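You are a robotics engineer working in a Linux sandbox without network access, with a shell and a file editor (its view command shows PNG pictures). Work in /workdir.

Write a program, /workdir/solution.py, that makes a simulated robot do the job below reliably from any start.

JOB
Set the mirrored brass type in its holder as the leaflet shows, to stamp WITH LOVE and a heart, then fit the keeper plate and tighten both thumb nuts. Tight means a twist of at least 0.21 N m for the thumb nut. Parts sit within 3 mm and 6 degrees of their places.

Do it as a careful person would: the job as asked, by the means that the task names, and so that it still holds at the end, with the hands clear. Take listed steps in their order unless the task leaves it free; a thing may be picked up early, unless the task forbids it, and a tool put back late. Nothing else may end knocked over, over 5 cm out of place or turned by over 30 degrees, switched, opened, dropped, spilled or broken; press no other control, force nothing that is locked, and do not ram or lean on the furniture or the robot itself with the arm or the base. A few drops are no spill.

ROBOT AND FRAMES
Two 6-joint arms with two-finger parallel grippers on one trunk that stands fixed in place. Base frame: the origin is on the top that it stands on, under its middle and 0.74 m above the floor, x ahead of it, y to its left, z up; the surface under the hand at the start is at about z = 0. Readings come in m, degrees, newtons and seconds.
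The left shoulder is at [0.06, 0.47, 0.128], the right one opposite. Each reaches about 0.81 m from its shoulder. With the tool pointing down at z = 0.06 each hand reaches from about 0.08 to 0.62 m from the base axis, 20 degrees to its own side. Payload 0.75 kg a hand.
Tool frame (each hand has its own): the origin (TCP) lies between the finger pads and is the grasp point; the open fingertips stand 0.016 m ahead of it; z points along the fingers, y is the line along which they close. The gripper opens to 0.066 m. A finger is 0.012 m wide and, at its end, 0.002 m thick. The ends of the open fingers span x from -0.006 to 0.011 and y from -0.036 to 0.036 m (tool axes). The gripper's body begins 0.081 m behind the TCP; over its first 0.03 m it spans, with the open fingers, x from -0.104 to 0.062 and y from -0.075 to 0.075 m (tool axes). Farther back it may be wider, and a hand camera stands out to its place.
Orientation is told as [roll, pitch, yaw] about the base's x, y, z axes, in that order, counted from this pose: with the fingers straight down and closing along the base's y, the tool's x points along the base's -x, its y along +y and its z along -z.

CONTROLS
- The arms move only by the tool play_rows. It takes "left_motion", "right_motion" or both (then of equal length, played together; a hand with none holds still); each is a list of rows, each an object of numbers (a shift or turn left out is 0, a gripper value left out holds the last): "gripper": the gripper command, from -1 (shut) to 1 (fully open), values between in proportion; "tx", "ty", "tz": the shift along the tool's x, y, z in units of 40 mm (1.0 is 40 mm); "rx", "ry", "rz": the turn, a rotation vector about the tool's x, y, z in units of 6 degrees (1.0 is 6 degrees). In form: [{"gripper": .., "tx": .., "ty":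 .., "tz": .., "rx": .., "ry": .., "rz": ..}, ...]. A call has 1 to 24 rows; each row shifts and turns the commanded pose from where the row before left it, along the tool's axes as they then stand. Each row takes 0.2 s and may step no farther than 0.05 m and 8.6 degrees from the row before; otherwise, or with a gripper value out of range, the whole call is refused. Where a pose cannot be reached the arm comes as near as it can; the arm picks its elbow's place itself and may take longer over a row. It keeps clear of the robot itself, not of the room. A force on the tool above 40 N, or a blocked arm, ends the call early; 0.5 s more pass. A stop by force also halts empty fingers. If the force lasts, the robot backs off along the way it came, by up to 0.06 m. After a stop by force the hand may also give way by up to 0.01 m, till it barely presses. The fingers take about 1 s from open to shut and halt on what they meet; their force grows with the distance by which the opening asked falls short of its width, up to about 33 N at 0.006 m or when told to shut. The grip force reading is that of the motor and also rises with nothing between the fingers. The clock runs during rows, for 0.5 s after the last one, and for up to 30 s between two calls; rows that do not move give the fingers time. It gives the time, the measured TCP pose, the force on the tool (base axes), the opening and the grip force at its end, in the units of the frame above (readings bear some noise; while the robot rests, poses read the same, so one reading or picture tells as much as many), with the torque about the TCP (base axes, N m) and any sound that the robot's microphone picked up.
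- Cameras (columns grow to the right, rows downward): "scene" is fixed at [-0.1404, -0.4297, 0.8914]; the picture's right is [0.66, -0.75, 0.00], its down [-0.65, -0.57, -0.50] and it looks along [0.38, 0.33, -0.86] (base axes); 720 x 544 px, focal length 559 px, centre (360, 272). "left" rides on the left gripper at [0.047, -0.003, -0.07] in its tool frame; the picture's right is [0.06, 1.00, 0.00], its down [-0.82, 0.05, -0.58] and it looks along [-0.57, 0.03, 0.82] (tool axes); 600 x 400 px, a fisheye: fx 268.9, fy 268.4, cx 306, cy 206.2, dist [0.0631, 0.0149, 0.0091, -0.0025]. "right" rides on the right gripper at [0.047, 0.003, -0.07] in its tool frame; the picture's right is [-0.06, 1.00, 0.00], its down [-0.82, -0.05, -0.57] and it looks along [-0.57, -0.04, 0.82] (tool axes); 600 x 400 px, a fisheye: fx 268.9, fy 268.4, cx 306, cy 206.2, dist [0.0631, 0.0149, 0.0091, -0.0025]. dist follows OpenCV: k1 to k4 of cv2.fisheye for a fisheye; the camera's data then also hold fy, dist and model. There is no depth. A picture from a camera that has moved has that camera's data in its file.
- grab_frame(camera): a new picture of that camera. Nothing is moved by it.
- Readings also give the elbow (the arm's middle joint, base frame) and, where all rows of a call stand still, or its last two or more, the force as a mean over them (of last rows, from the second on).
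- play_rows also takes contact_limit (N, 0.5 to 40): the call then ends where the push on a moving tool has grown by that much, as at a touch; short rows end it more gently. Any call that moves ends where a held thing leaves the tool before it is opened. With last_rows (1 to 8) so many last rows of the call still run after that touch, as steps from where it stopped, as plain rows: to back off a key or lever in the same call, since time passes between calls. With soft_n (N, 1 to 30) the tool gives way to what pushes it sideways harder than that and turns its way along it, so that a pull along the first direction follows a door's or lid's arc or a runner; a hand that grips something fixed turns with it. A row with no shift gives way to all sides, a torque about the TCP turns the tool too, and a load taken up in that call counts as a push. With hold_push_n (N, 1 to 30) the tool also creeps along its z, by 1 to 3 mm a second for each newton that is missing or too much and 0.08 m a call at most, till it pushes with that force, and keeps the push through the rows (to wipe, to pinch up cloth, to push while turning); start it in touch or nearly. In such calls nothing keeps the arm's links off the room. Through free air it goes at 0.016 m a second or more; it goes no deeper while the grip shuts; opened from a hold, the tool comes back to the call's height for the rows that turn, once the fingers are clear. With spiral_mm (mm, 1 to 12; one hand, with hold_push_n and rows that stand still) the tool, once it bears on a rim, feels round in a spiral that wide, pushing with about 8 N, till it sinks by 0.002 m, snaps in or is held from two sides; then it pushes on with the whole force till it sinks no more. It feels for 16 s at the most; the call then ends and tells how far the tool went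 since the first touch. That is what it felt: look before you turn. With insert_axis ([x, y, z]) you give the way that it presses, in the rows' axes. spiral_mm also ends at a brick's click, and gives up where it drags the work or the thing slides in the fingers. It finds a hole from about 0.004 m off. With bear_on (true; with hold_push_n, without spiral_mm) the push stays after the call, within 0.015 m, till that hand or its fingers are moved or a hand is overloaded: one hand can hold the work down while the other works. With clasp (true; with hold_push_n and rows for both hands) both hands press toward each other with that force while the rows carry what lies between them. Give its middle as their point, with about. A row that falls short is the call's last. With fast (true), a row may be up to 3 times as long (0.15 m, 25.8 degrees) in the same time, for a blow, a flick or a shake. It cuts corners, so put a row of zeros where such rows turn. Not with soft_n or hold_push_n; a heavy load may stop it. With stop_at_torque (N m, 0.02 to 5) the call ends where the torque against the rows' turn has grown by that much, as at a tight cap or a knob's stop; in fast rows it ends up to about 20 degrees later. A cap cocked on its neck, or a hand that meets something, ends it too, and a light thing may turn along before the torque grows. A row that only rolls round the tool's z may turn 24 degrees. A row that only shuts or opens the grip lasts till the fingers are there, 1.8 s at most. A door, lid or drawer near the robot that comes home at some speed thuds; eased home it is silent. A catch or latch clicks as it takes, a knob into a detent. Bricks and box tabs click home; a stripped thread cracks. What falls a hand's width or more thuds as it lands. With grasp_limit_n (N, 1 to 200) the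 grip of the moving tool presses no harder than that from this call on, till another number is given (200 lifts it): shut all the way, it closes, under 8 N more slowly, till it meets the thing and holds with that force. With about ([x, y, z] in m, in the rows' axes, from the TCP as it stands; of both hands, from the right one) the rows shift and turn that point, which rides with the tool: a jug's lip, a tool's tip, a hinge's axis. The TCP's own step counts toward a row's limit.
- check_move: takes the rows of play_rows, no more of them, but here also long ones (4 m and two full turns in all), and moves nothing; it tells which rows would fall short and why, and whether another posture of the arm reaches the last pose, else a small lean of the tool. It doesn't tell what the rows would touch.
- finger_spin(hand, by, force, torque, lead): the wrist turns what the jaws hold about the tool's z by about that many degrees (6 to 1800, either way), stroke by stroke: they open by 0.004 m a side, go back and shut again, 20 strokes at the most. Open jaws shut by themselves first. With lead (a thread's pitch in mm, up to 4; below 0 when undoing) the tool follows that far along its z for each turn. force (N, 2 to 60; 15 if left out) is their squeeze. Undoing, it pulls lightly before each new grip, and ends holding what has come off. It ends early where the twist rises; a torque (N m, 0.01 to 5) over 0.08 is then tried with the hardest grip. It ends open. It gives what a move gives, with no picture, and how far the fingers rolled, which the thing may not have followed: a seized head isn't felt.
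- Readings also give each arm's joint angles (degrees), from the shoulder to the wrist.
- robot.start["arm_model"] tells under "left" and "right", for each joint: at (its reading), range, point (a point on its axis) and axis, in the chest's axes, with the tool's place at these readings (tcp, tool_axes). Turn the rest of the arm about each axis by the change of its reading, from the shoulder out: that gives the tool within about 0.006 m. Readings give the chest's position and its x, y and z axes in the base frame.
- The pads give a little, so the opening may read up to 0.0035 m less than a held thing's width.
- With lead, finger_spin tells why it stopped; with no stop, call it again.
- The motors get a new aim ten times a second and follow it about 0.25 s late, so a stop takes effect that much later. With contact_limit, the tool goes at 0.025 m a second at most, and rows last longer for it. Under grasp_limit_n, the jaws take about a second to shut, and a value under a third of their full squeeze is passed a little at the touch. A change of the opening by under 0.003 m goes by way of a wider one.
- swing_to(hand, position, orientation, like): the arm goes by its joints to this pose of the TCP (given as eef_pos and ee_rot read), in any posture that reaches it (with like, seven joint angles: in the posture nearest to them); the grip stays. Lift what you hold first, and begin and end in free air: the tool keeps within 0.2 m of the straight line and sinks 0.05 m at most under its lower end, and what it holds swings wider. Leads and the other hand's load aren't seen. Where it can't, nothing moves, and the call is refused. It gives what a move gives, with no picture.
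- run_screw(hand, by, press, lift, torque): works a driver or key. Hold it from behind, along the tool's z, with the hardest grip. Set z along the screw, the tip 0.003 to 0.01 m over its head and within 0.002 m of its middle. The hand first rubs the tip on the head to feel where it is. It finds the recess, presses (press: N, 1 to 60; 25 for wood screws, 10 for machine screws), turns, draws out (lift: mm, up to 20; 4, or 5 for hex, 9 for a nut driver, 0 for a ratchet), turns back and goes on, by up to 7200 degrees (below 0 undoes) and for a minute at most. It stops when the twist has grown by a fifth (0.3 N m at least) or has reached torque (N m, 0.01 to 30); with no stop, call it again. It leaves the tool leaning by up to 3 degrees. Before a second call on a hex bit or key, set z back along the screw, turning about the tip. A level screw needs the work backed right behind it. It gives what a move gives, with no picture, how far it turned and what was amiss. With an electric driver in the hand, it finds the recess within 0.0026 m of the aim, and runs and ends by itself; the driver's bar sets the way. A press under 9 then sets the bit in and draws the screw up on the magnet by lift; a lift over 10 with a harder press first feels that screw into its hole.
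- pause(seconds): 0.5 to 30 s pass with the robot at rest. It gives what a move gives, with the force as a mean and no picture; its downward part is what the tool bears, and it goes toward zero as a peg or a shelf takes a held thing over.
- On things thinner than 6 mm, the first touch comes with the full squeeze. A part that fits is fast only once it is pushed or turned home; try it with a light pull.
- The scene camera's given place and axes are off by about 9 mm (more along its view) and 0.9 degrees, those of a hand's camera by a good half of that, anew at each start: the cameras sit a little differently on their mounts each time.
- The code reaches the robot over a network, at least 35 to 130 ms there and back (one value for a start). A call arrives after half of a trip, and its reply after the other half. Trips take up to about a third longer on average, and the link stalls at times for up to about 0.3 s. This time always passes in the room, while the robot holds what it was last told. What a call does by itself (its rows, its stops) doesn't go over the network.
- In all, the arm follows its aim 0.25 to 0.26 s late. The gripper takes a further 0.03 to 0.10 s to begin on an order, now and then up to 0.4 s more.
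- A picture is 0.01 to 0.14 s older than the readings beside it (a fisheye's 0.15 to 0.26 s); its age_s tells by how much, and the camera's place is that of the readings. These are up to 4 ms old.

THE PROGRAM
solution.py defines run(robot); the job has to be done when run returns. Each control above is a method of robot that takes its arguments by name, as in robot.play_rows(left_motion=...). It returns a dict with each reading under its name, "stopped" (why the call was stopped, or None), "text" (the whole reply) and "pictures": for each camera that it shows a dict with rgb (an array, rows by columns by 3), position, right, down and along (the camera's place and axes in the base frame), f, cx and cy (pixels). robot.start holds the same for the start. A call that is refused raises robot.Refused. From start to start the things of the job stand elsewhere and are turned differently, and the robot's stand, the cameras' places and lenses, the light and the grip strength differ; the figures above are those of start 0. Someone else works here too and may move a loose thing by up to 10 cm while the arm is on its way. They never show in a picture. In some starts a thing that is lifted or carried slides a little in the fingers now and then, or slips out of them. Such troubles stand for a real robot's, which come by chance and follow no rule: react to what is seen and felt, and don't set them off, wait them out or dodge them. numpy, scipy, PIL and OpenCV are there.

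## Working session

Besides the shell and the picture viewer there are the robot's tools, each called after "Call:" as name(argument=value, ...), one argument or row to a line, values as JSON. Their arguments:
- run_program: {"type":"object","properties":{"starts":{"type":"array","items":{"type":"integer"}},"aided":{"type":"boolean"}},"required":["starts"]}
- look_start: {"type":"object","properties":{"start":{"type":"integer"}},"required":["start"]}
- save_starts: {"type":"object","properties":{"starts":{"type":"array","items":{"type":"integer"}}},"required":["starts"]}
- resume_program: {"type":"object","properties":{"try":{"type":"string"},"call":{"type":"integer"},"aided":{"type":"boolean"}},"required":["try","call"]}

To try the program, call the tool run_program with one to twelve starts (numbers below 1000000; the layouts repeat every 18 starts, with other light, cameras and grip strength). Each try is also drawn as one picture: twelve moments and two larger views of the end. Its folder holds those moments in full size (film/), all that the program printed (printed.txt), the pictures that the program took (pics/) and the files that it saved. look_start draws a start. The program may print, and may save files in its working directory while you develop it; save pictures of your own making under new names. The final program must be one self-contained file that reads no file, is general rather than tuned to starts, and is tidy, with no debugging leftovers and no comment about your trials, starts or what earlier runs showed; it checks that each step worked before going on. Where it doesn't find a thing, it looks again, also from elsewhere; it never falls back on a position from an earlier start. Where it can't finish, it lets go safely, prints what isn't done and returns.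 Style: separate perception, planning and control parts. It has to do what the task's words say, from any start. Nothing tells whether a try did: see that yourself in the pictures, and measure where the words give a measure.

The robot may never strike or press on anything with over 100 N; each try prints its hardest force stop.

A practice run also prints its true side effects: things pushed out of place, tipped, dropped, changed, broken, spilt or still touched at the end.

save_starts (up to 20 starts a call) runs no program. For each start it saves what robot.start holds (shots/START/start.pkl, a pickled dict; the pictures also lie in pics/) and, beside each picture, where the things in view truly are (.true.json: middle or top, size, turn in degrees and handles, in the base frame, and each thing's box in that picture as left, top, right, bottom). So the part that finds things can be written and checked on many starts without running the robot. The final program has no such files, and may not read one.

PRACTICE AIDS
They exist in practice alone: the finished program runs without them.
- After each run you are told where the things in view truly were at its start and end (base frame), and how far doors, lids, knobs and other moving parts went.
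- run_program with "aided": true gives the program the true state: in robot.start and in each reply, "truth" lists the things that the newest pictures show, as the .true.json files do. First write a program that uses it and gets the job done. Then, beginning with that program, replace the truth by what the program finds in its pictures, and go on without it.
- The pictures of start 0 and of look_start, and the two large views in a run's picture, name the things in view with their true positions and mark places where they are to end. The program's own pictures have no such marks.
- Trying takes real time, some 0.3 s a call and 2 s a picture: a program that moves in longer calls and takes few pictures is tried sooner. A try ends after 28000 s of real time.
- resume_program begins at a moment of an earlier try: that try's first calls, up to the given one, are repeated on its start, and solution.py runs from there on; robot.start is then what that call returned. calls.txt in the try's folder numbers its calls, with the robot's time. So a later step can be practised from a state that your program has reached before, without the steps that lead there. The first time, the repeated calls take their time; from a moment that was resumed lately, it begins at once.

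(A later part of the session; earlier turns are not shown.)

```bash
cd /workdir; cat src/n_skills.py
```

```text
# ======================================================================================
# Control: handling things
# ======================================================================================

# Places (for the left hand), yaw, pitch and roll from which each hand looks over the table.
SURVEY = [((0.30, 0.32, 0.20), 0, 10, 0), ((0.35, 0.26, 0.16), 0, 0, 0), ((0.33, 0.08, 0.16), 0, 0, 0),
          ((0.21, 0.07, 0.15), 0, 10, 0), ((0.17, 0.24, 0.20), 0, 15, 0), ((0.26, 0.27, 0.16), 90, 0, 0),
          ((0.23, 0.04, 0.11), 90, 0, 0), ((0.26, 0.16, 0.14), -45, 0, 25), ((0.24, 0.10, 0.11), -90, 0, 0),
          ((0.24, 0.17, 0.15), -170, 0, 0), ((0.20, 0.27, 0.17), -90, 0, 0)]
PARKED = (0.24, 0.40, 0.20), 0, 0, 0
GIVE = 1 * MM  # by about this much the opening reads less than the width of what is held


class Missing(Setback):
    """A thing is not where it was thought to be."""

    def __init__(self, thing, message):
        super().__init__(f"the {thing.name or 'block'} {message}")
        self.thing = thing


def station(hand, place, yaw, pitch, roll):
    """A tool pose that is given for the left hand, mirrored for the right one."""
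    return tool_pose(np.array(place) * [1, hand.side, 1], hand.side * yaw * DEG, pitch * DEG,
                     hand.side * roll * DEG)


def survey(rig, lift):
    """Pictures of the whole table; the hands start high or parked, and end parked."""
    def go(hand, view):
        goal = hand.eye.joints(raised(station(hand, *view), lift))
        hand.follow(sweep(hand.eye, [hand.joints, goal], hand.skin), opening=FULL_OPENING, rest=1)

    pictures = []
    go(rig.hands[1], PARKED)
    for hand in rig.hands:
        for view in SURVEY:
            go(hand, view)
            pictures.append(hand.look())
        go(hand, PARKED)
    return pictures


def around(point, reach):
    return [(value - reach, value + reach) for value in point[:2]]


class Handler:
    """Takes things, carries them and puts them down, and keeps the world up to date."""

    def __init__(self, rig, world):
        self.rig, self.hands, self.world = rig, rig.hands, world
        self.origin = None  # the pose from which the last thing was taken

    def park(self, hand):
        target = station(hand, *PARKED)
        if length(hand.tool[:3, 3] - target[:3, 3]) > 30 * MM:
            self.go(hand, target)

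    def go(self, hand, target):
        thing = hand.held and hand.held.thing
        hand.rise()
        route = plan_route(Room(self.world, [thing]), hand, target, hand.skin,
                           0.6 if thing is self.world.keeper else 1.0)
        hand.follow(route, opening=None if thing else FULL_OPENING, rest=1)

    def hover(self, hand, tool):
        """Brings a hand over a tool pose and takes a picture there."""
        for other in self.hands:
            if other is not hand:
                self.park(other)
        target = lifted(tool, hand.skin)
        self.go(hand, target)
        if length(hand.tool[:3, 3] - target[:3, 3]) > 6 * MM:
            hand.move(target, rest=1)
        if length(hand.tool[:3, 3] - target[:3, 3]) > 6 * MM:
            hand.failed.append(tool)
            raise Setback(f"the {hand.name} arm fell short")
        return hand.look()

    def look_at(self, point, count, distance=0.2):
        views = plan_views(Room(self.world), self.hands, point, count, distance)
        return [self.hover(hand, tool) for hand, tool in sorted(views, key=lambda view: view[0].side)]

    def approach(self, move):
        """Measures a thing from over it; gives the Move that fits what was seen, or None."""
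        thing = move.grip.thing
        tool = thing.pose @ move.grip.tool
        picture = self.hover(move.hand, tool)
        confirmed, thing.confirmed = thing.confirmed, False
        if not self.world.examine(thing, picture) and not confirmed:
            move.hand.failed.append(tool)
            raise Missing(thing, "is not where it was")
        self.world.examine_around(thing, picture)
        return Planner(self.world, self.hands, thing, []).renew(move, tool)

    def grasp(self, move):
        """Comes down on a thing from over it and shuts the fingers on it."""
        hand, grip, thing = move.hand, move.grip, move.grip.thing
        tool = thing.pose @ grip.tool
        hand.failed.append(tool)
        hand.move(lifted(tool, hand.skin), opening=move.opening, rest=1)
        if move.opening < grip.width + 12 * MM:
            top = apply(thing.pose, thing.shape.corners())[..., 2].max()
            over = raised(tool, top + 8 * MM - apply(tool, FINGER)[:, 2].min())
            hand.move(over)
            if abs(step_between(over, hand.tool)[1]) > 0.7 * MM:
                hand.move(over)
        hand.move(tool, touch=True)
        log('pick', thing.name, hand.name, f'ease {move.ease:.2f} open {move.opening*1e3:.0f} lean {tilt_of(-tool[:3,2])/DEG:.0f} err', step_between(tool, hand.tool)/([MM]*3+[DEG]*3))
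        if hand.tool[2, 3] > tool[2, 3] + 2 * MM:
            hand.move(tool, touch=True)
        if hand.tool[2, 3] > tool[2, 3] + 5.5 * MM:
            raise Setback(f"the {hand.name} hand does not get down to the {thing.name or 'block'}")
        reached = inverse(thing.pose) @ hand.tool
        hand.grip(0)
        log('  width', f'{(hand.opening-grip.width)*1e3:.1f}', hand.read('gripper_force'))
        if abs(hand.opening + GIVE - grip.width) > (1.4 if thing.shape in (LETTER, BLANK) else 3) * MM:
            hand.grip(move.opening)
            raise Missing(thing, "is not between the fingers")
        x, _, z = step_between(grip.tool, reached)[:3]
        hand.held = Grip(thing, grip.tool @ shift(x, 0, z), grip.width, grip.square, 0)
        hand.failed.pop()

    def pick(self, move):
        self.grasp(move)
        self.origin = move.grip.thing.pose
        self.world.forget(move.grip.thing)
        move.hand.rise()
        self.check_hold(move.hand)

    def check_hold(self, hand):
        thing = hand.held.thing
        thing.pose = hand.carried
        if hand.opening < hand.held.width - GIVE - 5 * MM:
            hand.held = None
            raise Missing(thing, "has slipped out")

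    def bring(self, hand, where):
        """Carries the held thing over a pose and measures how it sits in the fingers."""
        picture = self.hover(hand, where @ hand.held.tool)
        self.check_hold(hand)
        thing = hand.held.thing
        seen = examine_held(thing, picture)
        log('  held', seen, step_between(hand.held.tool, inverse(thing.pose) @ hand.tool)/([MM]*3+[DEG]*3))
        hand.held.tool = inverse(thing.pose) @ hand.tool
        return picture

    def let_go(self, hand, where):
        """Opens the fingers on a thing that has come to rest at a pose, and goes up."""
        grip = hand.held
        hand.grip(grip.width + RELEASE)
        hand.held, grip.thing.pose, grip.thing.views = None, where, []
        hand.rise()

    def put_down(self, hand, where):
        thing = hand.held.thing
        self.bring(hand, where)
        hand.carry(raised(where, 20 * MM), raised(where, 4 * MM))
        hand.carry(raised(where, -1 * MM), step=3 * MM, touch=True)
        if hand.carried[2, 3] > where[2, 3] + 1.5 * MM:
            hand.carry(raised(where, -2 * MM), step=3 * MM, touch=True)
        log('put', thing.name, where[:3, 3]/MM, step_between(where, hand.carried)/([MM]*3+[DEG]*3))
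        if hand.carried[2, 3] > where[2, 3] + 7 * MM:
            hand.failed.append(where @ hand.held.tool)
            raise Setback(f"something is in the way of the {thing.name or 'block'}")
        if thing is not self.world.keeper:
            self.world.loose.append(thing)
        self.let_go(hand, where)


def slanted(seat, side, edge, height, angle):
    """The keeper tipped about one long edge of its window, which is so many millimetres aside and up."""
    return (shift(side * edge * MM, 0, RAIL_TOP + height * MM) @ pose(rot_y(side * angle * DEG))
            @ shift(-side * WINDOW_HALF, 0, -RAIL_TOP) @ seat)


class Fitter(Handler):
    """Fits things to the holder. Seats are poses in its frame; offsets from them are in millimetres."""

    # The keeper dips one edge of its window beside the row, lines the blocks up with it and levels out.
    COMB = (12.5, 32, 28), (12.5, 20, 28), (7, 19.5, 28), (7, 19.3, 14), (7.3, 19, 0)
    SPARE = np.array([0, 0.6])  # a block is set a little to the left, as the next one may push it back
    NUT_OPENING = 38 * MM
    FLAT = 45 * DEG  # from one of the nut's eight flats to the next
    TIGHT = 0.29  # N m; this leaves the 0.21 N m wanted after the wrist's friction and the noise of the reading

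    def __init__(self, rig, world):
        super().__init__(rig, world)
        self.row_checks = 2  # how often a check of the row is still to be tried

    def offset(self, hand, seat):
        return ((inverse(self.world.holder.pose) @ hand.carried)[:3, 3] - seat[:3, 3]) / MM

    def steer(self, hand, seat, *offsets, **options):
        """Carries the held thing through offsets from its seat; gives the offset that it reaches."""
        hand.carry(*(self.world.holder.pose @ shift(*np.array(offset) * MM) @ seat for offset in offsets), **options)
        log('   steer', np.array(offsets[-1]), self.offset(hand, seat), step_between(self.world.holder.pose @ seat, hand.carried)[3:] / DEG, hand.read('contact_force')[2])
        return self.offset(hand, seat)

    def line_up(self, hand, seat, offset, within):
        for _ in range(4):
            if (np.abs(self.steer(hand, seat, offset, step=6 * MM) - offset) < within).all():
                return

    def thread_on(self, hand, seat, spots, above, below):
        """Lowers the held thing at one spot after another till it goes down; gives that spot or None."""
        for spot in spots:
            if self.steer(hand, seat, (*spot, above), (*spot, below), step=3 * MM, touch=True)[2] < below + 3:
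                return spot
        return None

    def present(self, hand, seat):
        """Carries the held thing over a seat, and measures both it and the holder."""
        picture = self.bring(hand, self.world.holder.pose @ seat)
        if not self.world.examine_holder(picture, [hand.held.thing]):
            raise Missing(self.world.holder, "is not where it was")
        return picture

    def misread(self, hand, picture):
        """Reads the letter of the held block once more; true if it clearly is not as was thought."""
        block = hand.held.thing
        seen = copy.copy(block)
        lead = self.world.name_block(seen, [picture])
        facing = seen.pose[:3, 0] @ block.pose[:3, 0]
        log('  in hand', seen.name, round(lead, 2), round(facing, 2))
        if lead < 0.5 or seen.name == block.name and (facing > 0.7 or block.name in SYMMETRIC):
            return False
        change = inverse(block.pose) @ seen.pose
        block.name, block.pose, self.origin = seen.name, seen.pose, self.origin @ change
        hand.held.tool = inverse(change) @ hand.held.tool
        return True

    def shift_home(self, hand, seat, lift):
        """Shifts a block that is held in the slot to its seat, lifted by so much, and lets it go."""
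        aim = self.SPARE
        for within in 0.5, 0.6, 0.8, 1.0, 1.3:
            reached = self.steer(hand, seat, (*aim, lift), (*aim, -1), step=2 * MM, touch=True)[:2]
            if (np.abs(reached - self.SPARE) < (2 * within, within)).all():
                break
            aim = aim - 0.4 * (reached - self.SPARE)
        self.let_go(hand, self.world.holder.pose @ shift(*reached * MM, 0) @ seat)

    def set_block(self, hand, seat):
        world, block = self.world, hand.held.thing
        picture = self.present(hand, shift(0, 3 * MM, 0) @ seat)
        if self.misread(hand, picture):
            raise Setback("the block in the hand is another, or turned another way, than it seemed")
        world.examine_row(picture, world.row[-1:])
        taken = world.seat(world.row[-1])[1, 3] + BLOCK_HALF if world.row else -SLOT_HALF
        least, most = (np.array([taken + BLOCK_HALF, SLOT_HALF - BLOCK_HALF]) - seat[1, 3]) / MM
        aside = min(least + 3, most - 1.5)
        self.line_up(hand, seat, (0, least + 4, 40), (1.8, 1.8, 3))
        self.steer(hand, seat, (0, least + 4, 22), (0, aside, 12), step=8 * MM)
        spots = [(x, aside + y) for x, y in ((0, 0), (0, 0), (1, 0), (-1, 0), (0, -1), (2, -1), (-2, -1), (0, -2))]
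        if self.thread_on(hand, seat, spots, 11.5, 2.3) is None:
            raise Setback(f"the {block.name} does not go into the slot")
        world.row.append(block)
        self.shift_home(hand, seat, 3.5)
        picture = hand.look()
        world.examine_holder(picture)
        unseen = world.examine_row(picture, world.row)
        log('  row', [b.name for b in unseen], *[f"{b.name}:{(world.seat(b)[:2,3]-slot_pose(i)[:2,3])*1e3}{(heading(world.seat(b)[:3,0])/DEG+90)%180-90:.0f}" for i, b in enumerate(world.row)])
        if block in unseen and all(world.examine_row(view, [block]) for view in self.look_at(block.middle, 2, 0.14)):
            raise Missing(block, "does not stand in the slot")

    def measure_row(self):
        """How far along the slot each letter stands from its place, as the mean of two views."""
        world, views = self.world, []
        for picture in self.look_at(apply(world.holder.pose, (SLOT_FLOOR + GLYPH_TOP) * UP), 2, 0.14):
            if world.examine_holder(picture):
                unseen = world.examine_row(picture, world.row)
                views.append([world.seat(block)[1, 3] - slot_pose(index)[1, 3]
                              if block.shape is LETTER and block not in unseen else None
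                              for index, block in enumerate(world.row)])
                log('  misses', *['-' if m is None else f'{m / MM:.1f}' for m in views[-1]])
        if not views:
            raise Missing(world.holder, "is not where it was")
        seen = ([miss for miss in misses if miss is not None] for misses in zip(*views))
        return {index: np.mean(misses) for index, misses in enumerate(seen) if misses}

    def even_row(self):
        """Checks the row; blocks that have been pushed along the slot are shifted back."""
        world = self.world
        for _ in range(3):
            misses = self.measure_row()
            worst = max(misses.values(), key=abs, default=0)
            if abs(worst) < 2.1 * MM:
                return
            # The block that stands first in the way back takes the others along.
            index = (max if worst > 0 else min)(i for i, miss in misses.items() if miss * np.sign(worst) > 1.3 * MM)
            block = world.row[index]
            moves = Planner(world, self.hands, block, []).moves(block.pose, True)
            if not moves:
                break
            hand = moves[0].hand
            picture = self.hover(hand, block.pose @ moves[0].grip.tool)
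            world.examine_holder(picture)
            world.examine_row(picture, [block])
            try:
                self.grasp(moves[0])
            except Missing:
                continue
            self.shift_home(hand, slot_pose(index) @ pose(rot_z(0 if world.seat(block)[0, 0] > 0 else 180 * DEG)), 0.5)
        print("The row could not be made even.")

    def find_keeper(self):
        if not self.world.examine_keeper(self.look_at(self.world.keeper.middle, 2, 0.17)):
            raise Missing(self.world.keeper, "is not where it was")

    def fit_keeper(self, hand, seat):
        world, self.row_checks = self.world, 2
        along = (world.seat(world.row[0])[1, 3] + world.seat(world.row[-1])[1, 3]) / 2 / MM
        room = Room(world, [world.keeper])
        side = max((1, -1), key=lambda side: room.ease(
            hand.eye, world.holder.pose @ slanted(seat, side, *self.COMB[1]) @ hand.held.tool))
        for attempt, nudge in enumerate((0, 0, 1.2, -1.2, 0, 2.2, -2.2)):
            before = hand.held.tool
            pictures = [self.bring(hand, world.holder.pose @ shift(55 * MM, 0, 0) @ seat)]
            if abs(hand.held.tool[1, 2]) > math.sin(8 * DEG):
                break
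            pictures.append(self.hover(hand, world.holder.pose @ raised(seat, 42 * MM) @ hand.held.tool))
            unseen = world.examine_row(pictures[0], world.examine_row(pictures[1], world.row))
            log('  row', [b.name for b in unseen], *[f"{b.name}:{(world.seat(b)[:2,3]-slot_pose(i)[:2,3])*1e3}" for i, b in enumerate(world.row)])
            if len(unseen) > 7:
                raise Missing(world.holder, "is not where it was")
            # An end of the keeper that was held up by the row has to go farther out.
            tipped = rotation_vector(seat @ before @ inverse(seat @ hand.held.tool))[0]
            log('  keeper', attempt, side, along, tipped / DEG)
            along += 1.3 * np.sign(tipped) if attempt and abs(tipped) > 1.2 * DEG else 0
            stages = [shift(0, (along + nudge) * MM, 0) @ slanted(seat, side, *stage) for stage in self.COMB]
            hand.carry(world.holder.pose @ raised(stages[0], 8 * MM))
            self.line_up(hand, stages[0], (0, 0, 0), (1.5, 1.2, 2))
            hand.carry(*(world.holder.pose @ stage for stage in stages[1:]), step=3 * MM, touch=True)
            log('  combed', self.offset(hand, seat), hand.read('contact_force')[2])
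            spots = [(x, y + (along + nudge) / 2) for x, y in ((0, 0), (1, 0), (-1, 0), (0, 1.2), (0, -1.2))]
            spot = self.thread_on(hand, seat, spots, 19, 11) if self.offset(hand, seat)[2] < 21.3 else None
            # The fingertips meet the rails before the keeper does.
            if spot and any(self.steer(hand, seat, (*spot, 1), step=3 * MM, touch=True)[2] < height for height in (4, 7)):
                world.fitted.append(world.keeper)
                self.let_go(hand, world.holder.pose @ seat)
                return
        raise Setback("the keeper does not go over the row and the studs")

    def start_nut(self, hand, seat):
        """Puts the held nut on a stud."""
        world, nut = self.world, hand.held.thing
        self.present(hand, seat)
        self.line_up(hand, seat, (0, 0, 4), (0.8, 0.8, 2))
        ring = [(math.cos(angle), math.sin(angle)) for angle in np.arange(5) * 144 * DEG]
        spots = [(0, 0)] * 2 + [(radius * x, radius * y) for radius in (1.2, 2.4) for x, y in ring]
        if self.thread_on(hand, seat, spots, 2.5, -5.5) is None:
            raise Setback("the nut does not go onto the stud")
        world.fitted.append(nut)
        world.travel[nut] = THREAD_LENGTH
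        self.let_go(hand, world.holder.pose @ seat)

    def find_nut(self, hand, nut, wrist):
        """Measures the holder and a nut from over its stud; false if the nut is not seen to sit square."""
        picture = self.hover(hand, over_nut(hand.eye, self.world.on_stud(nut), wrist))
        if not self.world.examine_holder(picture):
            raise Missing(self.world.holder, "is not where it was")
        return self.world.examine_nut(picture, nut)

    def pinch_nut(self, hand, nut, aside=0.0):
        """Shuts the fingers on a nut on its stud, with the wrist as it stands."""
        tool = over_nut(hand.eye, nut.pose, hand.joints[5]) @ shift(-aside, 0, 0)
        for _ in range(2):
            if length(hand.tool[:3, 3] - tool[:3, 3]) > 1.5 * MM:
                hand.move(tool, opening=self.NUT_OPENING, touch=True)
        hand.grip(0)
        log('  pinch', step_between(tool, hand.tool)[:3] / MM, round(hand.opening / MM, 1))
        width = hand.opening
        if abs(width - 25.5 * MM) > 3.5 * MM:
            hand.grip(self.NUT_OPENING)
            raise Missing(nut, "is not on its stud") if width < 10 * MM else Setback("the fingers miss the nut")

    def stroke(self, hand, nut, wrist):
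        """Turns a nut till the wrist has an angle, slowly where it may come home; true if it gets firm."""
        self.pinch_nut(hand, nut)
        start = hand.joints[5]
        if wrist < start:
            firm = hand.roll(wrist - start, 12 * DEG)
        elif self.world.travel[nut] > THREAD * ((wrist - start) / (360 * DEG) + 0.7):
            firm = hand.roll(wrist - start, 20 * DEG, torque=0.2)
        else:
            firm = hand.roll(wrist - start, 4 * DEG, torque=0.1)
        self.world.run_down(nut, hand.joints[5] - start)
        log('  stroke', firm, round((hand.joints[5] - start) / DEG), round(hand.twist, 2), round(hand.opening / MM, 1), round(self.world.travel[nut] / MM, 1))
        hand.grip(self.NUT_OPENING)
        return firm

    def wind_back(self, hand, wrist):
        """Rolls the open hand back to about this angle, so that it again faces two of the nut's flats."""
        flats = math.floor((hand.joints[5] - wrist) / self.FLAT + 0.2)
        if flats > 0:
            hand.roll(-flats * self.FLAT)

    def back_off(self, hand, nut, first, last):
        """Turns a nut backward till it leaves the thread, so that it can settle square on it."""
        turns = (THREAD_LENGTH - self.world.travel[nut]) / THREAD
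        for _ in range(1 + math.ceil(turns * 360 * DEG / (last - first))):
            hand.roll(last - hand.joints[5])
            self.stroke(hand, nut, first)

    def pull_tight(self, hand, nut):
        """Turns a nut bit by bit with the middle of the pads; true once it has twice withstood enough."""
        self.pinch_nut(hand, nut, PAD[0, 3])
        twists = []
        while len(twists) < 20 and sum(twist > self.TIGHT for twist in twists) < 2 and hand.opening > 23 * MM:
            hand.roll(2.5 * DEG, rest=2)
            twists.append(hand.twist)
        log('  pulled', np.array(twists), hand.opening / MM)
        hand.grip(self.NUT_OPENING)
        return sum(twist > self.TIGHT for twist in twists) >= 2

    def tighten(self, nut):
        """Runs a nut down stroke by stroke and pulls it tight."""
        world = self.world
        hand, first, last = plan_strokes(Room(world, world.fitted), self.hands, world.on_stud(nut))
        log('  strokes', hand.name, round(first / DEG), round(last / DEG))
        for _ in range(2):
            if self.find_nut(hand, nut, first) or world.travel[nut] < THREAD_LENGTH / 2:
                break
            self.back_off(hand, nut, first, last)
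        turns = max(world.travel[nut], 0) / THREAD + 2
        for _ in range(math.ceil(turns * 360 * DEG / (last - first))):
            self.wind_back(hand, first)
            if self.stroke(hand, nut, last):
                self.wind_back(hand, first)
                self.find_nut(hand, nut, hand.joints[5])
                if self.pull_tight(hand, nut):
                    break
        else:
            raise Setback("the nut does not get tight")
        if world.travel[nut] > THREAD_LENGTH / 2:
            self.back_off(hand, nut, first, last)
            raise Setback("the nut jams above the keeper")
        world.tight.append(nut)
```

```bash
cd /workdir; cat src/m_control.py src/p_job.py
```

```text
# ======================================================================================
# Control: the arms
# ======================================================================================

class Rig:
    """The robot with its latest readings and its two hands."""

    def __init__(self, robot):
        self.robot, self.readings = robot, robot.start
        self.hands = [Hand(self, "left", 1), Hand(self, "right", -1)]

    def call(self, control, **arguments):
        try:
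            reply = getattr(self.robot, control)(**arguments)
        except self.robot.Refused as refusal:
            raise Setback(f"{control} was refused: {refusal}") from refusal
        if "left_eef_pos" in reply:
            self.readings = reply
        return reply


class Hand:
    """One arm, moved by true poses.

    Friction lets each joint stand still while its command crosses a dead band. The hand keeps
    track of how far the command lies from the middle of that band (the lead) and takes up the slack.
    """

    STILL = np.array([0.06, 0.08, 0.1, 0.1, 0.1, 0.1]) * DEG

    def __init__(self, rig, name, side):
        self.rig, self.name, self.side = rig, name, side
        self.linkage = Linkage(rig.readings, name)
        self.eye = Eye(self.linkage, rig.readings["pictures"][name], self.read_pose())
        self.lead = np.zeros(6)
        self.held = None  # the Grip on what the hand holds
        self.failed = []  # tool poses at which a grasp has failed

    def read(self, key):
        return self.rig.readings[f"{self.name}_{key}"]

    def read_pose(self):
        roll, pitch, yaw = np.array(self.read("ee_rot")) * DEG
        return tool_pose(self.read("eef_pos"), yaw, pitch, roll)

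    @property
    def joints(self):
        return self.linkage.solve(self.read_pose())

    @property
    def tool(self):
        return self.eye.tool(self.joints)

    @property
    def opening(self):
        return self.read("gripper_width")

    @property
    def twist(self):
        """The torque, friction included, with which the wrist rolls clockwise."""
        return float(-self.read_pose()[:3, 2] @ self.read("ft_torque"))

    @property
    def carried(self):
        """The pose of the thing that is held."""
        return self.tool @ inverse(self.held.tool)

    @property
    def skin(self):
        """Points on the fingers and on what they hold."""
        if self.held:
            return np.vstack([finger_skin(self.held.width), self.held.load])
        return finger_skin(FULL_OPENING)

    def look(self):
        data = self.rig.call("grab_frame", camera=self.name)["pictures"][self.name]
        picture = Picture(data["rgb"], self.eye, self.joints, self.opening)
        picture.cover_fingers()
        return picture

    def send(self, rows, **options):
        """Plays rows; false if the torque that was asked for has ended them."""
        for start in range(0, len(rows), 24):
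            before = self.joints
            reply = self.rig.call("play_rows", **{f"{self.name}_motion": rows[start:start + 24]}, **options)
            self.lead = self.lead + before - self.joints  # what the hand grips may have pulled the arm along
            if reply["stopped"]:
                self.lead = np.zeros(6)
                if "stop_at_torque" in options and "torque" in reply["stopped"]:
                    return False
                raise Setback(f"the {self.name} arm was stopped: {reply['stopped']}")
        return True

    def grip(self, opening):
        self.send([{"gripper": 2 * opening / FULL_OPENING - 1}])

    def roll(self, angle, step=24 * DEG, torque=None, rest=0):
        """Rolls the wrist alone, clockwise as seen from above; true if that torque has stopped it."""
        count = max(math.ceil(abs(angle) / step), 1)
        rows = [{"rz": float(angle / count / (6 * DEG))}] * count + [{}] * rest
        if not self.send(rows, **({"stop_at_torque": torque} if torque else {})):
            return True
        self.lead[5] = math.copysign(self.dead_band(self.joints)[1][5], angle)
        return False

    def dead_band(self, joints):
        """Middle and half width of each joint's dead band; the shoulder's grows with the reach."""
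        upper, fore, _ = self.linkage.links
        reach = upper * math.sin(joints[1]) + fore * math.sin(joints[1] + joints[2]) - 0.45
        return (np.array([0, -3.4 * reach, 0, 0, 0, 0]) * DEG,
                np.array([0.3, 0.58 + 1.3 * reach, 0.4, 0.12, 0.13, 0.27]) * DEG)

    def follow(self, goals, opening=None, touch=False, rest=0):
        """Leads the joints through a list of goals; with touch, something may hold them back."""
        first = self.joints
        at, side = first, np.zeros(6)
        commands = [first + self.dead_band(first)[0] + self.lead]
        for goal in goals:
            moves = np.abs(goal - at) > self.STILL
            side, at = np.where(moves, np.sign(goal - at), side), np.where(moves, goal, at)
            for joints in [first, goal] if len(commands) == 1 and len(goals) > 1 else [goal]:
                middle, band = self.dead_band(joints)
                commands.append(joints + middle + side * band)
        poses = [self.linkage.forward(command) for command in commands]
        poses[1:] = [part for a, b in zip(poses, poses[1:]) for part in divided(a, b, 0.13, 24 * DEG)]
        steps = [step_between(a, b) / ([40 * MM] * 3 + [6 * DEG] * 3) for a, b in zip(poses, poses[1:])]
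        rows = [dict(zip(("tx", "ty", "tz", "rx", "ry", "rz"), map(float, step))) for step in steps]
        if opening is not None:
            rows[0]["gripper"] = 2 * opening / FULL_OPENING - 1
        self.send(rows + [{}] * rest, fast=any(length(s[:3]) > 1.24 or length(s[3:]) > 1.42 for s in steps))
        middle, band = self.dead_band(self.joints)
        self.lead = commands[-1] - middle - self.joints
        if not touch:
            travel = np.abs(self.joints - first)
            driven = (side != 0) & (travel > self.STILL)
            surprise = np.where(driven, side * band, np.clip(self.lead, -band, band)) - self.lead
            self.lead += surprise * (1 if travel.max() > 12 * DEG or np.abs(surprise).max() > 0.9 * DEG else 0.5)

    def move(self, *targets, step=12 * MM, **options):
        """Goes through tool poses on straight lines."""
        poses = (self.tool,) + targets
        goals = [self.eye.joints(part) for a, b in zip(poses, poses[1:]) for part in divided(a, b, step, 8 * DEG)]
        self.follow(eased(self.joints, goals), **options)

    def carry(self, *targets, **options):
        """The same with poses of the thing that is held."""
        self.move(*(target @ self.held.tool for target in targets), **options)

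    def rise(self):
        """Goes straight up to the height for travel."""
        target = lifted(self.tool, self.skin)
        if target[2, 3] > self.tool[2, 3] + 5 * MM:
            self.move(target, step=15 * MM, rest=1)


# ======================================================================================
# The job
# ======================================================================================

def explore(rig):
    """Calibrates the arms and finds everything on the table, if need be from other heights too."""
    eyes = [hand.eye for hand in rig.hands]
    for lift in 0, 30 * MM, 15 * MM:
        for eye in eyes:
            eye.set(np.zeros(18))
        pictures = survey(rig, lift)
        poses = calibrate(eyes, pictures)
        leaflet = find_leaflet(pictures, poses["board"]) if poses else None
        if leaflet is not None:
            world = World(poses, leaflet, [apply(eye.base, eye.linkage.shoulder) for eye in eyes])
            world.take_stock(pictures)
            return world
    raise Setback("the board, the holder, the keeper and the leaflet were not all found")


def turned(seat, angles):
    return [seat @ pose(rot_z(angle * DEG)) for angle in angles]


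class Job(Fitter):
    """Decides step by step what is to be done next, and makes up for setbacks."""

    def __init__(self, rig, world):
        super().__init__(rig, world)
        self.missing = []  # things that have to be looked for
        self.surveys = 0

    def undone(self):
        world = self.world
        return ([f"set {name}" for name in ROW[len(world.row):]] + ["fit the keeper"] * (not world.fitted)
                + ["tighten a nut"] * (2 - len(world.tight)))

    def work(self):
        setbacks = 0
        for _ in range(160):
            if not self.undone() or setbacks > 35 or self.surveys > 5:
                return
            try:
                self.step()
            except Setback as setback:
                print(f"Setback: {setback}")
                log('SETBACK', setback)
                setbacks += 1
                self.missing += [setback.thing] if isinstance(setback, Missing) else []

    def step(self):
        world = self.world
        loose_nuts = [nut for nut in world.fitted[1:] if nut not in world.tight]
        if any(hand.held for hand in self.hands):
            self.put_away()
        elif self.missing:
            self.search(self.missing.pop())
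        elif len(world.row) < len(ROW):
            name = ROW[len(world.row)]
            seats = turned(slot_pose(len(world.row)), (0, 180) if name in SYMMETRIC else (0,))
            self.fetch(name, self.choose_block(name), seats, self.set_block)
        elif self.row_checks:
            self.row_checks -= 1
            self.even_row()
            self.row_checks = 0
        elif not world.fitted:
            self.find_keeper()
            self.fetch("keeper", world.keeper, turned(shift(0, 0, RAIL_TOP), (0, 180)), self.fit_keeper)
        elif loose_nuts:
            self.tighten(loose_nuts[0])
        else:
            nut = max(world.nuts[::-1], key=lambda nut: nut.sure and nut.standing, default=None)
            sides = [-world.seat(fitted)[1, 3] for fitted in world.fitted[1:]] or [world.seat(nut or world.holder)[1, 3]]
            stud = shift(0, math.copysign(STUD_OFFSET, sides[0]), STUD_TOP)
            self.fetch("nut", nut, turned(stud, range(0, 360, 30)), self.start_nut)

    def choose_block(self, name):
        """The block that is the one wanted, or else the one that most likely is."""
        def doubt(block):
            if block.name == name:
                return 0 if block.sure else 1
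            if block.name is None:
                return 2 if block.standing else 3
            return 5 if block.sure else 4

        block = min(self.world.blocks[::-1], key=doubt, default=None)
        return block if block and doubt(block) < 5 else None

    def fetch(self, name, thing, seats, fit):
        """Takes a thing one stage nearer to one of its seats."""
        world = self.world
        if thing is None:
            return self.look_over()
        goals = [world.holder.pose @ seat for seat in seats]
        move = Planner(world, self.hands, thing, goals).plan()
        if not move:
            raise Missing(thing, "cannot be taken")
        old = thing.pose
        move = self.approach(move)
        log('approach', name, thing.name, thing.sure, bool(move), step_between(old, thing.pose)/([MM]*3+[DEG]*3))
        if thing in world.blocks and thing.standing and not thing.sure:
            self.read_closely(thing)
        elif move and (thing.name == name or not thing.standing):
            self.pick(move)
            where, final = Planner(world, self.hands, thing, goals).place(move.hand, move.hand.held)
            if where is None:
                move.hand.failed.append(self.origin @ move.grip.tool)
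                raise Setback(f"there is no place for the {name}")
            if final:
                fit(move.hand, inverse(world.holder.pose) @ where)
            else:
                self.put_down(move.hand, where)

    def read_closely(self, block):
        pictures = block.views[-1:] + self.look_at(block.middle + 15 * MM * UP, 2, 0.13)
        lead = self.world.name_block(block, pictures)
        log('read closely', block.name, lead)
        if block.name is None:
            raise Missing(block, "cannot be read")
        block.sure = True

    def put_away(self):
        for hand in self.hands:
            if hand.held and hand.held.thing in self.world.row:
                self.let_go(hand, hand.carried)
            elif hand.held:
                hand.rise()
                self.check_hold(hand)
                planner = Planner(self.world, self.hands, hand.held.thing, [self.origin])
                self.put_down(hand, planner.refuge(hand, hand.held, self.origin))

    def search(self, thing):
        """Looks for a thing round the place where it was last known to be."""
        self.world.forget(thing)
        if thing in (self.world.holder, self.world.keeper):
            self.look_over()
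        else:
            self.world.take_stock(self.look_at(thing.middle, 4, 0.22), around(thing.middle, 0.14))
            for found in self.world.loose:
                found.confirmed = length(found.middle - thing.middle) < 6 * MM
            if thing.shape is NUT and all(length(nut.middle - thing.middle) > 20 * MM for nut in self.world.nuts):
                self.world.mirages.append(thing)
        log('stock', [(t.name, np.round(t.middle * 1e3).astype(int).tolist(), round(tilt_of(t.pose[:3, 2]) / DEG)) for t in self.world.loose if length(t.middle - thing.middle) < 0.16])

    def look_over(self):
        self.surveys += 1
        for hand in self.hands:
            self.park(hand)
        pictures = survey(self.rig, self.surveys % 3 * 12 * MM)
        self.world.find_bars(pictures)
        self.world.take_stock(pictures)
        log('survey', [(t.name, np.round(t.middle * 1e3).astype(int).tolist(), round(tilt_of(t.pose[:3, 2]) / DEG)) for t in self.world.loose])

    def leave(self):
        """Lets go of what is held and takes both hands clear."""
        for action in [self.put_away] * 2 + [functools.partial(self.park, hand) for hand in self.hands]:
            try:
                action()
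            except Setback as setback:
                print(f"Setback: {setback}")


def run(robot):
    rig = Rig(robot)
    try:
        job = Job(rig, explore(rig))
    except Setback as setback:
        print(f"Nothing was done: {setback}")
        return
    job.work()
    job.leave()
    print("Not done: " + ", ".join(job.undone()) if job.undone() else "The job is done.")
```

```bash
cd /workdir; cat src/f_world.py; cat dev/hooks.py dev/m_a.py dev/build.sh
```

```text
# ======================================================================================
# Perception: what is where
# ======================================================================================

TABLE = ((-0.06, 0.62), (-0.56, 0.56))
HOLDER_TRUST = stiffness(2 * MM, 0.7 * MM, 0.4 * MM, [0.15 * DEG] * 2, 1.5 * DEG)
PUSHED = stiffness([8 * MM] * 2, 0.5 * MM, [0.2 * DEG] * 2, 4 * DEG)
IN_FINGERS = stiffness(3 * MM, 0.5 * MM, 2 * MM, 3 * DEG, 7 * DEG, 2 * DEG)
PAD = shift(3.5 * MM, 0, 13 * MM)  # where the fingers hold a thing, in the tool frame


def slot_pose(index):
    """The place of a block of the row, in the holder's frame."""
    return shift(0, (index - (len(ROW) - 1) / 2) * PITCH, SLOT_FLOOR)


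class World:
    """The things on the table, as far as they have been seen."""

    def __init__(self, poses, leaflet, feet):
        self.board, self.leaflet = poses["board"], leaflet
        self.holder = Thing(HOLDER, poses["holder"], "holder")
        self.keeper = Thing(KEEPER, poses["keeper"], "keeper")
        self.anchor = poses["holder"]  # the holder's pose as it was seen from many sides
        self.loose = []  # blocks and nuts that lie about
        self.row = []  # the blocks in the slot, from right to left
        self.fitted = []  # the keeper and the nuts, once they are on the holder
        self.travel = {}  # how far each nut on a stud has yet to run down
        self.tight = []  # the nuts that have been tightened
        self.mirages = []  # what looked like a nut but was none
        self.fixtures = [(self.board, [BOARD] + RESTS), (leaflet, [box(20, 215, -10, 310, x=17)]),
                         (np.eye(4), POST_FOOT), (POST_LEAN, POST)]
        self.fixtures += [(shift(foot[0], foot[1], 0), ARM_FOOT) for foot in feet]

    @property
    def blocks(self):
        return [thing for thing in self.loose if thing.shape is not NUT]

    @property
    def nuts(self):
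        return [thing for thing in self.loose if thing.shape is NUT]

    @property
    def holder_shape(self):
        return CLOSED_HOLDER if self.keeper in self.fitted else OPEN_HOLDER

    def solids(self, without=()):
        """Poses and boxes of everything that may be in the way."""
        things = dict.fromkeys([self.holder, self.keeper] + self.loose + self.row + self.fitted)
        return (self.fixtures + [(self.holder.pose, STUDS)]
                + [(t.pose, t.shape.solid) for t in things if t not in without])

    def ground(self, points):
        """Height of what lies under points: the table, the board, the holder's rails or slot, or the keeper."""
        height = np.zeros(points.shape[:-1])
        for where, top in ((self.board, BOARD[1]), (self.holder.pose, (22 * MM, 128 * MM, RAIL_TOP)),
                           (self.holder.pose, (11 * MM, SLOT_HALF, SLOT_FLOOR)),
                           (self.keeper.pose, (21 * MM, 128 * MM, KEEPER.height))):
            local = apply(inverse(where), points)
            over = (np.abs(local[..., :2]) < top[:2]).all(-1)
            height = np.where(over, points[..., 2] - local[..., 2] + top[2], height)
        return height

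    def taken(self, points):
        """Which points lie in grey things or behind the leaflet."""
        local = apply(inverse(self.leaflet), points)
        result = (local[..., 0] > -8 * MM) & (np.abs(local[..., 1]) < 0.225)
        things = [self.holder, self.keeper] + self.nuts + self.mirages
        for where, boxes in self.fixtures[2:] + [(thing.pose, thing.shape.solid) for thing in things]:
            result |= box_distance(apply(inverse(where), points), np.array(boxes)).min(-1) < 11 * MM
        return result

    def forget(self, thing):
        for things in self.loose, self.row, self.fitted:
            if thing in things:
                things.remove(thing)

    def find_bars(self, pictures):
        """Finds the holder and the keeper anew, in case that they have been moved."""
        where = find_bar(pictures, self.holder_shape, self.board, HOLDER_HEIGHTS, hints=[self.anchor])
        if where is None:
            raise Setback("the holder is not to be seen")
        self.anchor = where if where[:3, 0] @ self.anchor[:3, 0] > 0 else where @ pose(rot_z(180 * DEG))
        self.move_holder(self.anchor)
        if self.keeper not in self.fitted:
            found = find_bar(pictures, KEEPER, self.board, KEEPER_HEIGHTS, where, [self.keeper.pose])
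            self.keeper.pose = self.keeper.pose if found is None else found

    def take_stock(self, pictures, area=TABLE):
        """Forgets what the pictures no longer show in an area and adds what is new there."""
        for thing in list(self.loose):
            views = best_views(pictures, thing.middle, 3)
            if views and all(low < v < high for v, (low, high) in zip(thing.middle, area)):
                if not self.refit(thing, views, (5, 2.5), 3 * MM):
                    self.loose.remove(thing)
        for block in find_blocks(pictures, area, self.ground, self.blocks + self.row):
            if not self.taken(block.middle[None])[0] or block.middle[0] < self.leaflet[0, 3] + 0.01:
                self.name_block(block, best_views(pictures, block.middle + 15 * MM * UP, 3))
                self.loose.append(block)
        wanted = 2 - sum(thing.shape is NUT for thing in self.loose + self.fitted)
        if wanted > 0:
            self.loose += find_nuts(pictures, area, self.board, self.ground, self.taken)[:wanted]

    def refit(self, thing, pictures, reaches, within):
        """Fits a loose thing anew; false if it is not seen within this distance of its place."""
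        near = [t for t in self.loose if t is not thing and length(t.middle - thing.middle) < 60 * MM]
        views = [p.without([t for t in near if length(t.middle - p.camera[:3, 3])
                            < length(thing.middle - p.camera[:3, 3])]) for p in pictures]
        trial = copy.copy(thing)
        if thing.shape is NUT:
            share = fit_nut(views, trial, reaches, trust_about(thing.pose, ON_TABLE if thing.standing else LOOSELY))
        else:
            share = fit_block(views, trial, reaches, trust_about(thing.pose, ON_TABLE))
        if share < 0.4 or length(trial.middle - thing.middle) > within:
            return False
        thing.pose = trial.pose
        return True

    def name_block(self, block, pictures):
        """Reads the letter of a standing block; gives by how much it beats the next likeliest."""
        if not block.standing or not pictures:
            return 0.0
        if block.shape is BLANK:
            block.name = "blank"
            return 1.0
        readings = read_letter(pictures, block.pose)
        first, second = sorted(readings, key=lambda name: -readings[name][0])[:2]
        block.name = first if readings[first][0] > 0.6 else None
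        block.pose = readings[first][1] if block.name else block.pose
        return (readings[first][0] - readings[second][0]) / (1.02 - readings[second][0]) if block.name else 0.0

    def examine(self, thing, picture):
        """Measures a loose thing from close by; false if it is not there."""
        if thing is self.keeper:
            where, share = fit_shape([picture.without(self.loose)], KEEPER, thing.pose, (8, 4, 2), HOLDER_TRUST)
            thing.pose = where if share > 0.5 else thing.pose
            return share > 0.5
        if thing.shape is NUT:
            found, share = search_nut([picture], thing.middle + 6 * MM * UP, self.board, self.ground)
            if share < 0.5:
                return False
            thing.pose, thing.sure = found.pose, True
            return True
        name, thing.name = thing.name, None
        there = thing.standing and self.refit(thing, [picture], (9, 4, 2.5), 5 * MM)
        if not there or thing.shape is BLANK:
            others = [block for block in self.blocks + self.row if block is not thing]
            found, area = search_block([picture], thing.middle, self.ground, others)
            if area < 100:
                thing.name = name
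                return False
            if length(found.middle - thing.middle) < 9 * MM and thing.views:
                found, _ = search_block([picture] + thing.views, thing.middle, self.ground, others)
            thing.shape, thing.pose, thing.views = found.shape, found.pose, found.views
        thing.views = thing.views + [picture]
        lead = self.name_block(thing, [picture])
        thing.sure = lead > 0.5 or (thing.sure and thing.name == name)
        self.refit(thing, [picture], (3, 2), 5 * MM)
        return True

    def examine_keeper(self, pictures):
        """Measures the loose keeper in pictures that show both its ends; false if it is not there."""
        views = [picture.without(self.loose) for picture in pictures]
        where, share = max((fit_shape(views, KEEPER, self.keeper.pose @ shift(0, along * MM, 0), (12, 6, 3, 2), PUSHED)
                            for along in (0, 8, -8)), key=lambda fit: fit[1])
        log('  keeper seen', round(share, 2), step_between(self.keeper.pose, where)/([MM]*3+[DEG]*3))
        if share > 0.6 and length(apply(where, STUDS) - apply(self.keeper.pose, STUDS)).max() > 1.5 * MM:
            self.keeper.pose = where
        return share > 0.6

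    def examine_around(self, thing, picture):
        """Measures the blocks next to a thing."""
        for other in self.blocks:
            if other is not thing and length(other.middle - thing.middle) < 45 * MM:
                self.refit(other, [picture], (4, 2.5), 3 * MM)

    def move_holder(self, where):
        change = where @ inverse(self.holder.pose)
        self.holder.pose = where
        for thing in self.row + self.fitted:
            thing.pose = change @ thing.pose

    def examine_holder(self, picture, held=()):
        """Measures the holder from close by, also if it has been pushed a little; false if it is not there."""
        def fit(start):
            self.move_holder(start)
            view = picture.without([*self.row, *self.fitted[1:], *self.loose, *held])
            where, share = fit_shape([view.without(self.fitted)], HOLDER, start, (6, 3, 2), HOLDER_TRUST)
            return where, share, share + fit_shape([view], self.holder_shape, where, (3,), HOLDER_TRUST)[1]

        first, whole = self.anchor, picture.without([*self.row, *self.loose, *held])
        best = fit(first)
        for along in 0, 8 * MM, -8 * MM:
            pushed, _ = fit_shape([whole], self.holder_shape, first @ shift(0, along, 0), (20, 10, 5), PUSHED)
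            if length(apply(pushed, STUDS) - apply(best[0], STUDS)).max() > 2.5 * MM:
                trial = fit(pushed)
                if trial[1] > 0.4 and trial[2] > best[2] + 0.09:
                    self.anchor, best = trial[0], trial
        log('  holder', step_between(first, best[0])/([MM]*3+[DEG]*3), round(best[1], 2), 'PUSHED' * (self.anchor is not first), round(best[2], 2), 0)
        self.move_holder(best[0] if best[1] > 0.33 else first)
        return best[1] > 0.33

    def examine_row(self, picture, blocks):
        """Measures blocks in the slot by their letters; gives those that were not seen there."""
        def measure(block):
            for along in 0, -3 * MM, 3 * MM:
                upright = self.holder.pose @ shift(0, along, 0) @ self.seat(block)
                likeness, where = read_letter([picture], upright, (0,), [block.name])[block.name]
                trial = Thing(LETTER, where, block.name)
                if likeness > (0.8 if along else 0.7) and fit_glyph([picture], trial) > 0.5:
                    block.pose = trial.pose
                    return True
            return False

        return [block for block in blocks if block.shape is LETTER and not measure(block)]

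    def examine_nut(self, picture, nut):
        """Measures a nut on its stud; false if it is not seen to sit square there."""
        expected = self.on_stud(nut)
        trust = stiffness([2 * MM] * 2, 0.3 * MM, [0.5 * DEG] * 3)
        trials = [Thing(NUT, expected @ shift(x * MM, y * MM, 0)) for x, y in ((0, 0), (2, 0), (-2, 0), (0, 2), (0, -2))]
        shares = [fit_nut([picture], trial, (5, 3, 2), trust, None) for trial in trials]
        log('  nut', np.round(shares, 2), step_between(expected, trials[np.argmax(shares)].pose)[:3] / MM)
        nut.pose = trials[np.argmax(shares)].pose if max(shares) > 0.4 else expected
        return max(shares) > 0.4

    def on_stud(self, nut):
        """The pose that a nut should have on its stud."""
        stud = math.copysign(STUD_OFFSET, self.seat(nut)[1, 3])
        return self.holder.pose @ shift(0, stud, KEEPER_TOP + max(self.travel[nut], 0))

    def run_down(self, nut, angle):
        """Notes that a nut has been turned clockwise by an angle."""
        before = max(self.travel[nut], 0)
        self.travel[nut] = min(self.travel[nut] - THREAD * angle / (360 * DEG), THREAD_LENGTH)
        nut.pose = nut.pose @ shift(0, 0, max(self.travel[nut], 0) - before)

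    def seat(self, block):
        """The pose, in the holder's frame, of a block that stands on the floor of the slot."""
        local = inverse(self.holder.pose) @ block.pose
        return pose(rot_z(heading(local[:3, 0])), (local[0, 3], local[1, 3], SLOT_FLOOR))


def examine_held(thing, picture):
    """Measures how a thing sits in the fingers; false if it is not seen there."""
    tool = picture.camera @ inverse(picture.eye.mount)
    trust = trust_about(thing.pose, IN_FINGERS, tool @ PAD)
    if thing.shape is KEEPER:
        # Only its far end is seen, which is too little to tell a small shift along its length.
        trust, fits = trust + stiffness(1, 0.03 * MM, 1, 1, 0.5 * DEG, 1), []
        for along, tip in itertools.product((0, -4, 4, -8, 8), (0, -3, 3)):
            start = thing.pose @ shift(0, along * MM, 0) @ pose(rot_x(tip * DEG))
            where, share = fit_shape([picture], KEEPER, start, (12, 6, 3, 2), trust)
            fits.append((share - 0.05 * (along != 0), where))
        share, where = max(fits, key=lambda fit: fit[0])
        thing.pose = where if share > 0.5 else thing.pose
        return share > 0.5
    for reaches in (7, 3, 2), (20, 12, 6, 3, 2):
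        trial = copy.copy(thing)
        if (fit_nut if thing.shape is NUT else fit_block)([picture], trial, reaches, trust) > 0.5:
            thing.pose = trial.pose
            return True
    return False


# ---- dev hooks
import os,sys,pickle,time,json,glob,copy,traceback
np.set_printoptions(linewidth=220,precision=2,suppress=True)
_LOG=open('log.txt','a'); _PICS=[]; _DATA={}; _N=[0]; _RIG=[]
def log(*a):
    print(f"[{_N[0]} t={_RIG[0].readings['t']:.0f} cpu={time.process_time():.0f}]" if _RIG else '',*a,file=_LOG,flush=True)
_call=Rig.call
def _c(self,control,**a):
    if not _RIG: _RIG.append(self)
    r=_call(self,control,**a); _N[0]+=1
    if r['stopped'] or control not in('play_rows','grab_frame') or 'sound' in r['text'].lower() or 'hear' in r['text'].lower(): log(control,{k:v for k,v in a.items() if 'motion' not in k},'STOP' if r['stopped'] else '',r['stopped'],'|',' / '.join(l for l in r['text'].split('\n') if not l.startswith(('left_','right_','chest','t:')))[:700])
    return r
Rig.call=_c
_look=Hand.look
def _l(self):
    p=_look(self); p.n=_N[0]; p.hand=self.name; _PICS.append((p.n,self.name,p.joints,p.opening,_DATA.get('tag'))); return p
Hand.look=_l
def _short(n): return n.replace('letter ','').replace(' type block','').replace('steel type ','').replace('black ','').replace('thumb ','').replace(' plate','')
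def _truth():
    s=int(os.getcwd().split('start')[-1].split('_')[0]); d={}
    for f in glob.glob(f'/workdir/shots/{s%18}/pics/*.true.json'):
        for t in json.load(open(f))['things']:
            k=_short(t['name']); d[k+str(t['centre'][1]) if k=='nut' or k[:4]=='type' else k]=t
    return d
def _dump(**k):
    _DATA.update(k); rig=_RIG[0]
    pickle.dump(dict(_DATA,pics=_PICS,start=_DATA.get('start0') or {k:v for k,v in rig.robot.start.items() if k not in('truth',)},eyes={h.name:(h.eye.values,h.eye.mount) for h in rig.hands}),open('dump.pkl','wb'))
def _state(job):
    w=job.world; th=list(dict.fromkeys([w.holder,w.keeper]+w.loose+w.row+w.fitted+[h.held.thing for h in job.hands if h.held])); ix=lambda L:[th.index(t) for t in L]
    return dict(n=_N[0],things=[(next(k for k in('HOLDER','KEEPER','LETTER','BLANK','NUT') if globals()[k] is t.shape),t.pose,t.name,t.sure) for t in th],loose=ix(w.loose),row=ix(w.row),fitted=ix(w.fitted),board=w.board,leaflet=w.leaflet,anchor=w.anchor,tight=ix(w.tight),travel={th.index(k):v for k,v in w.travel.items() if k in th},
        hands=[(h.eye.values,h.eye.mount,h.eye.balance,h.lead,h.held and(th.index(h.held.thing),h.held.tool,h.held.width,h.held.square)) for h in job.hands])
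_CK={}
def _check(job):
    _CK[_N[0]]=_state(job); pickle.dump(_CK,open('ck.pkl','wb'))
def _restore(st,hands):
    for h,(v,m,wd,ld,_) in zip(hands,st['hands']): h.eye.set(v); h.eye.mount,h.lead=m,ld; h.eye.balance=wd if np.ndim(wd) else h.eye.balance
    w=World(dict(board=st['board'],holder=np.eye(4),keeper=np.eye(4)),st['leaflet'],[apply(h.eye.base,h.eye.linkage.shoulder) for h in hands]); th=[]
    for k,p,n,su in st['things']: th.append(Thing(globals()[k],p,n)); th[-1].sure=su
    w.holder,w.keeper=th[:2]; w.anchor=st.get('anchor',w.holder.pose); w.travel={th[k]:v for k,v in st.get('travel',{}).items()}; w.tight=[th[i] for i in st.get('tight',[])]; w.loose,w.row,w.fitted=([th[i] for i in st[k]] for k in('loose','row','fitted'))
    for h,x in zip(hands,st['hands']): h.held=x[4] and Grip(th[x[4][0]],*x[4][1:],0)
    return w
def _begin(robot):
    "rig and world, from a checkpoint when resumed (dev/resume.txt: run folder and call)"
    if robot.start['t']>1:
        run,n=open('/workdir/dev/resume.txt').read().split(); D=pickle.load(open(f'/workdir/runs/{run}/dump.pkl','rb')); now=robot.start
        class R: start=D['start']
        rig=Rig(R); rig.robot=robot; rig.readings=dict(D['start'],**now); _RIG.append(rig); _N[0]=int(n); _DATA['start0']=D['start']; rig.call('pause',seconds=.5)
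        return rig,_restore(pickle.load(open(f'/workdir/runs/{run}/ck.pkl','rb'))[int(n)],rig.hands)
    rig=Rig(robot); _DATA['tag']='survey'; w=explore(rig); _DATA['tag']='job'; return rig,w
_MOV=[]; _DATA['mov']=_MOV; _send=Hand.send; _follow=Hand.follow
def _s(self,rows,**o):
    if not hasattr(self,'cmd'): self.cmd=self.read_pose()
    q0=self.joints; cs=[self.linkage.solve(self.cmd)]
    for r in rows:
        self.cmd=self.cmd@step_pose(np.array([r.get(k,0) for k in("tx","ty","tz","rx","ry","rz")])*([.04]*3+[6*DEG]*3)); cs.append(self.linkage.solve(self.cmd))
    try: return _send(self,rows,**o)
    finally: _MOV.append(dict(n=_N[0],hand=self.name,q0=q0,q1=self.joints,cs=np.array(cs),lead=self.lead.copy(),held=bool(self.held),fast=o.get('fast'),**self.__dict__.pop('info',{})))
def _f(self,goals,**o):
    self.info=dict(goal=goals[-1],touch=o.get('touch',False),rest=o.get('rest',0)); _follow(self,goals,**o)
Hand.send=_s; Hand.follow=_f
_print=print
def print(*a,**k):
    if k or not str(a[0]).startswith('Setback'): _print(*a,**k)
_step=Job.step
def _st(self):
    _check(self); _dump(); _step(self)
Job.step=_st
def run(robot):
    try:
        rig,world=_begin(robot); job=Job(rig,world); log('world',[(t.name,np.round(t.middle*1e3).astype(int).tolist(),round(tilt_of(t.pose[:3,2])/DEG)) for t in world.loose])
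        job.work(); job.leave(); log('END',job.undone()); print('END',job.undone()); _check(job)
    except Exception: log(traceback.format_exc()); print('EXC')
    _dump()
#!/bin/sh
# usage: build.sh [dev main]   (without: the final program)
cd /workdir; if [ -n "$1" ]; then cat src/[a-y]_*.py dev/hooks.py dev/$1 > solution.py; else cat src/[a-y]_*.py > solution.py; fi; python3 -m py_compile solution.py && rm -rf __pycache__ && wc -l solution.py
```

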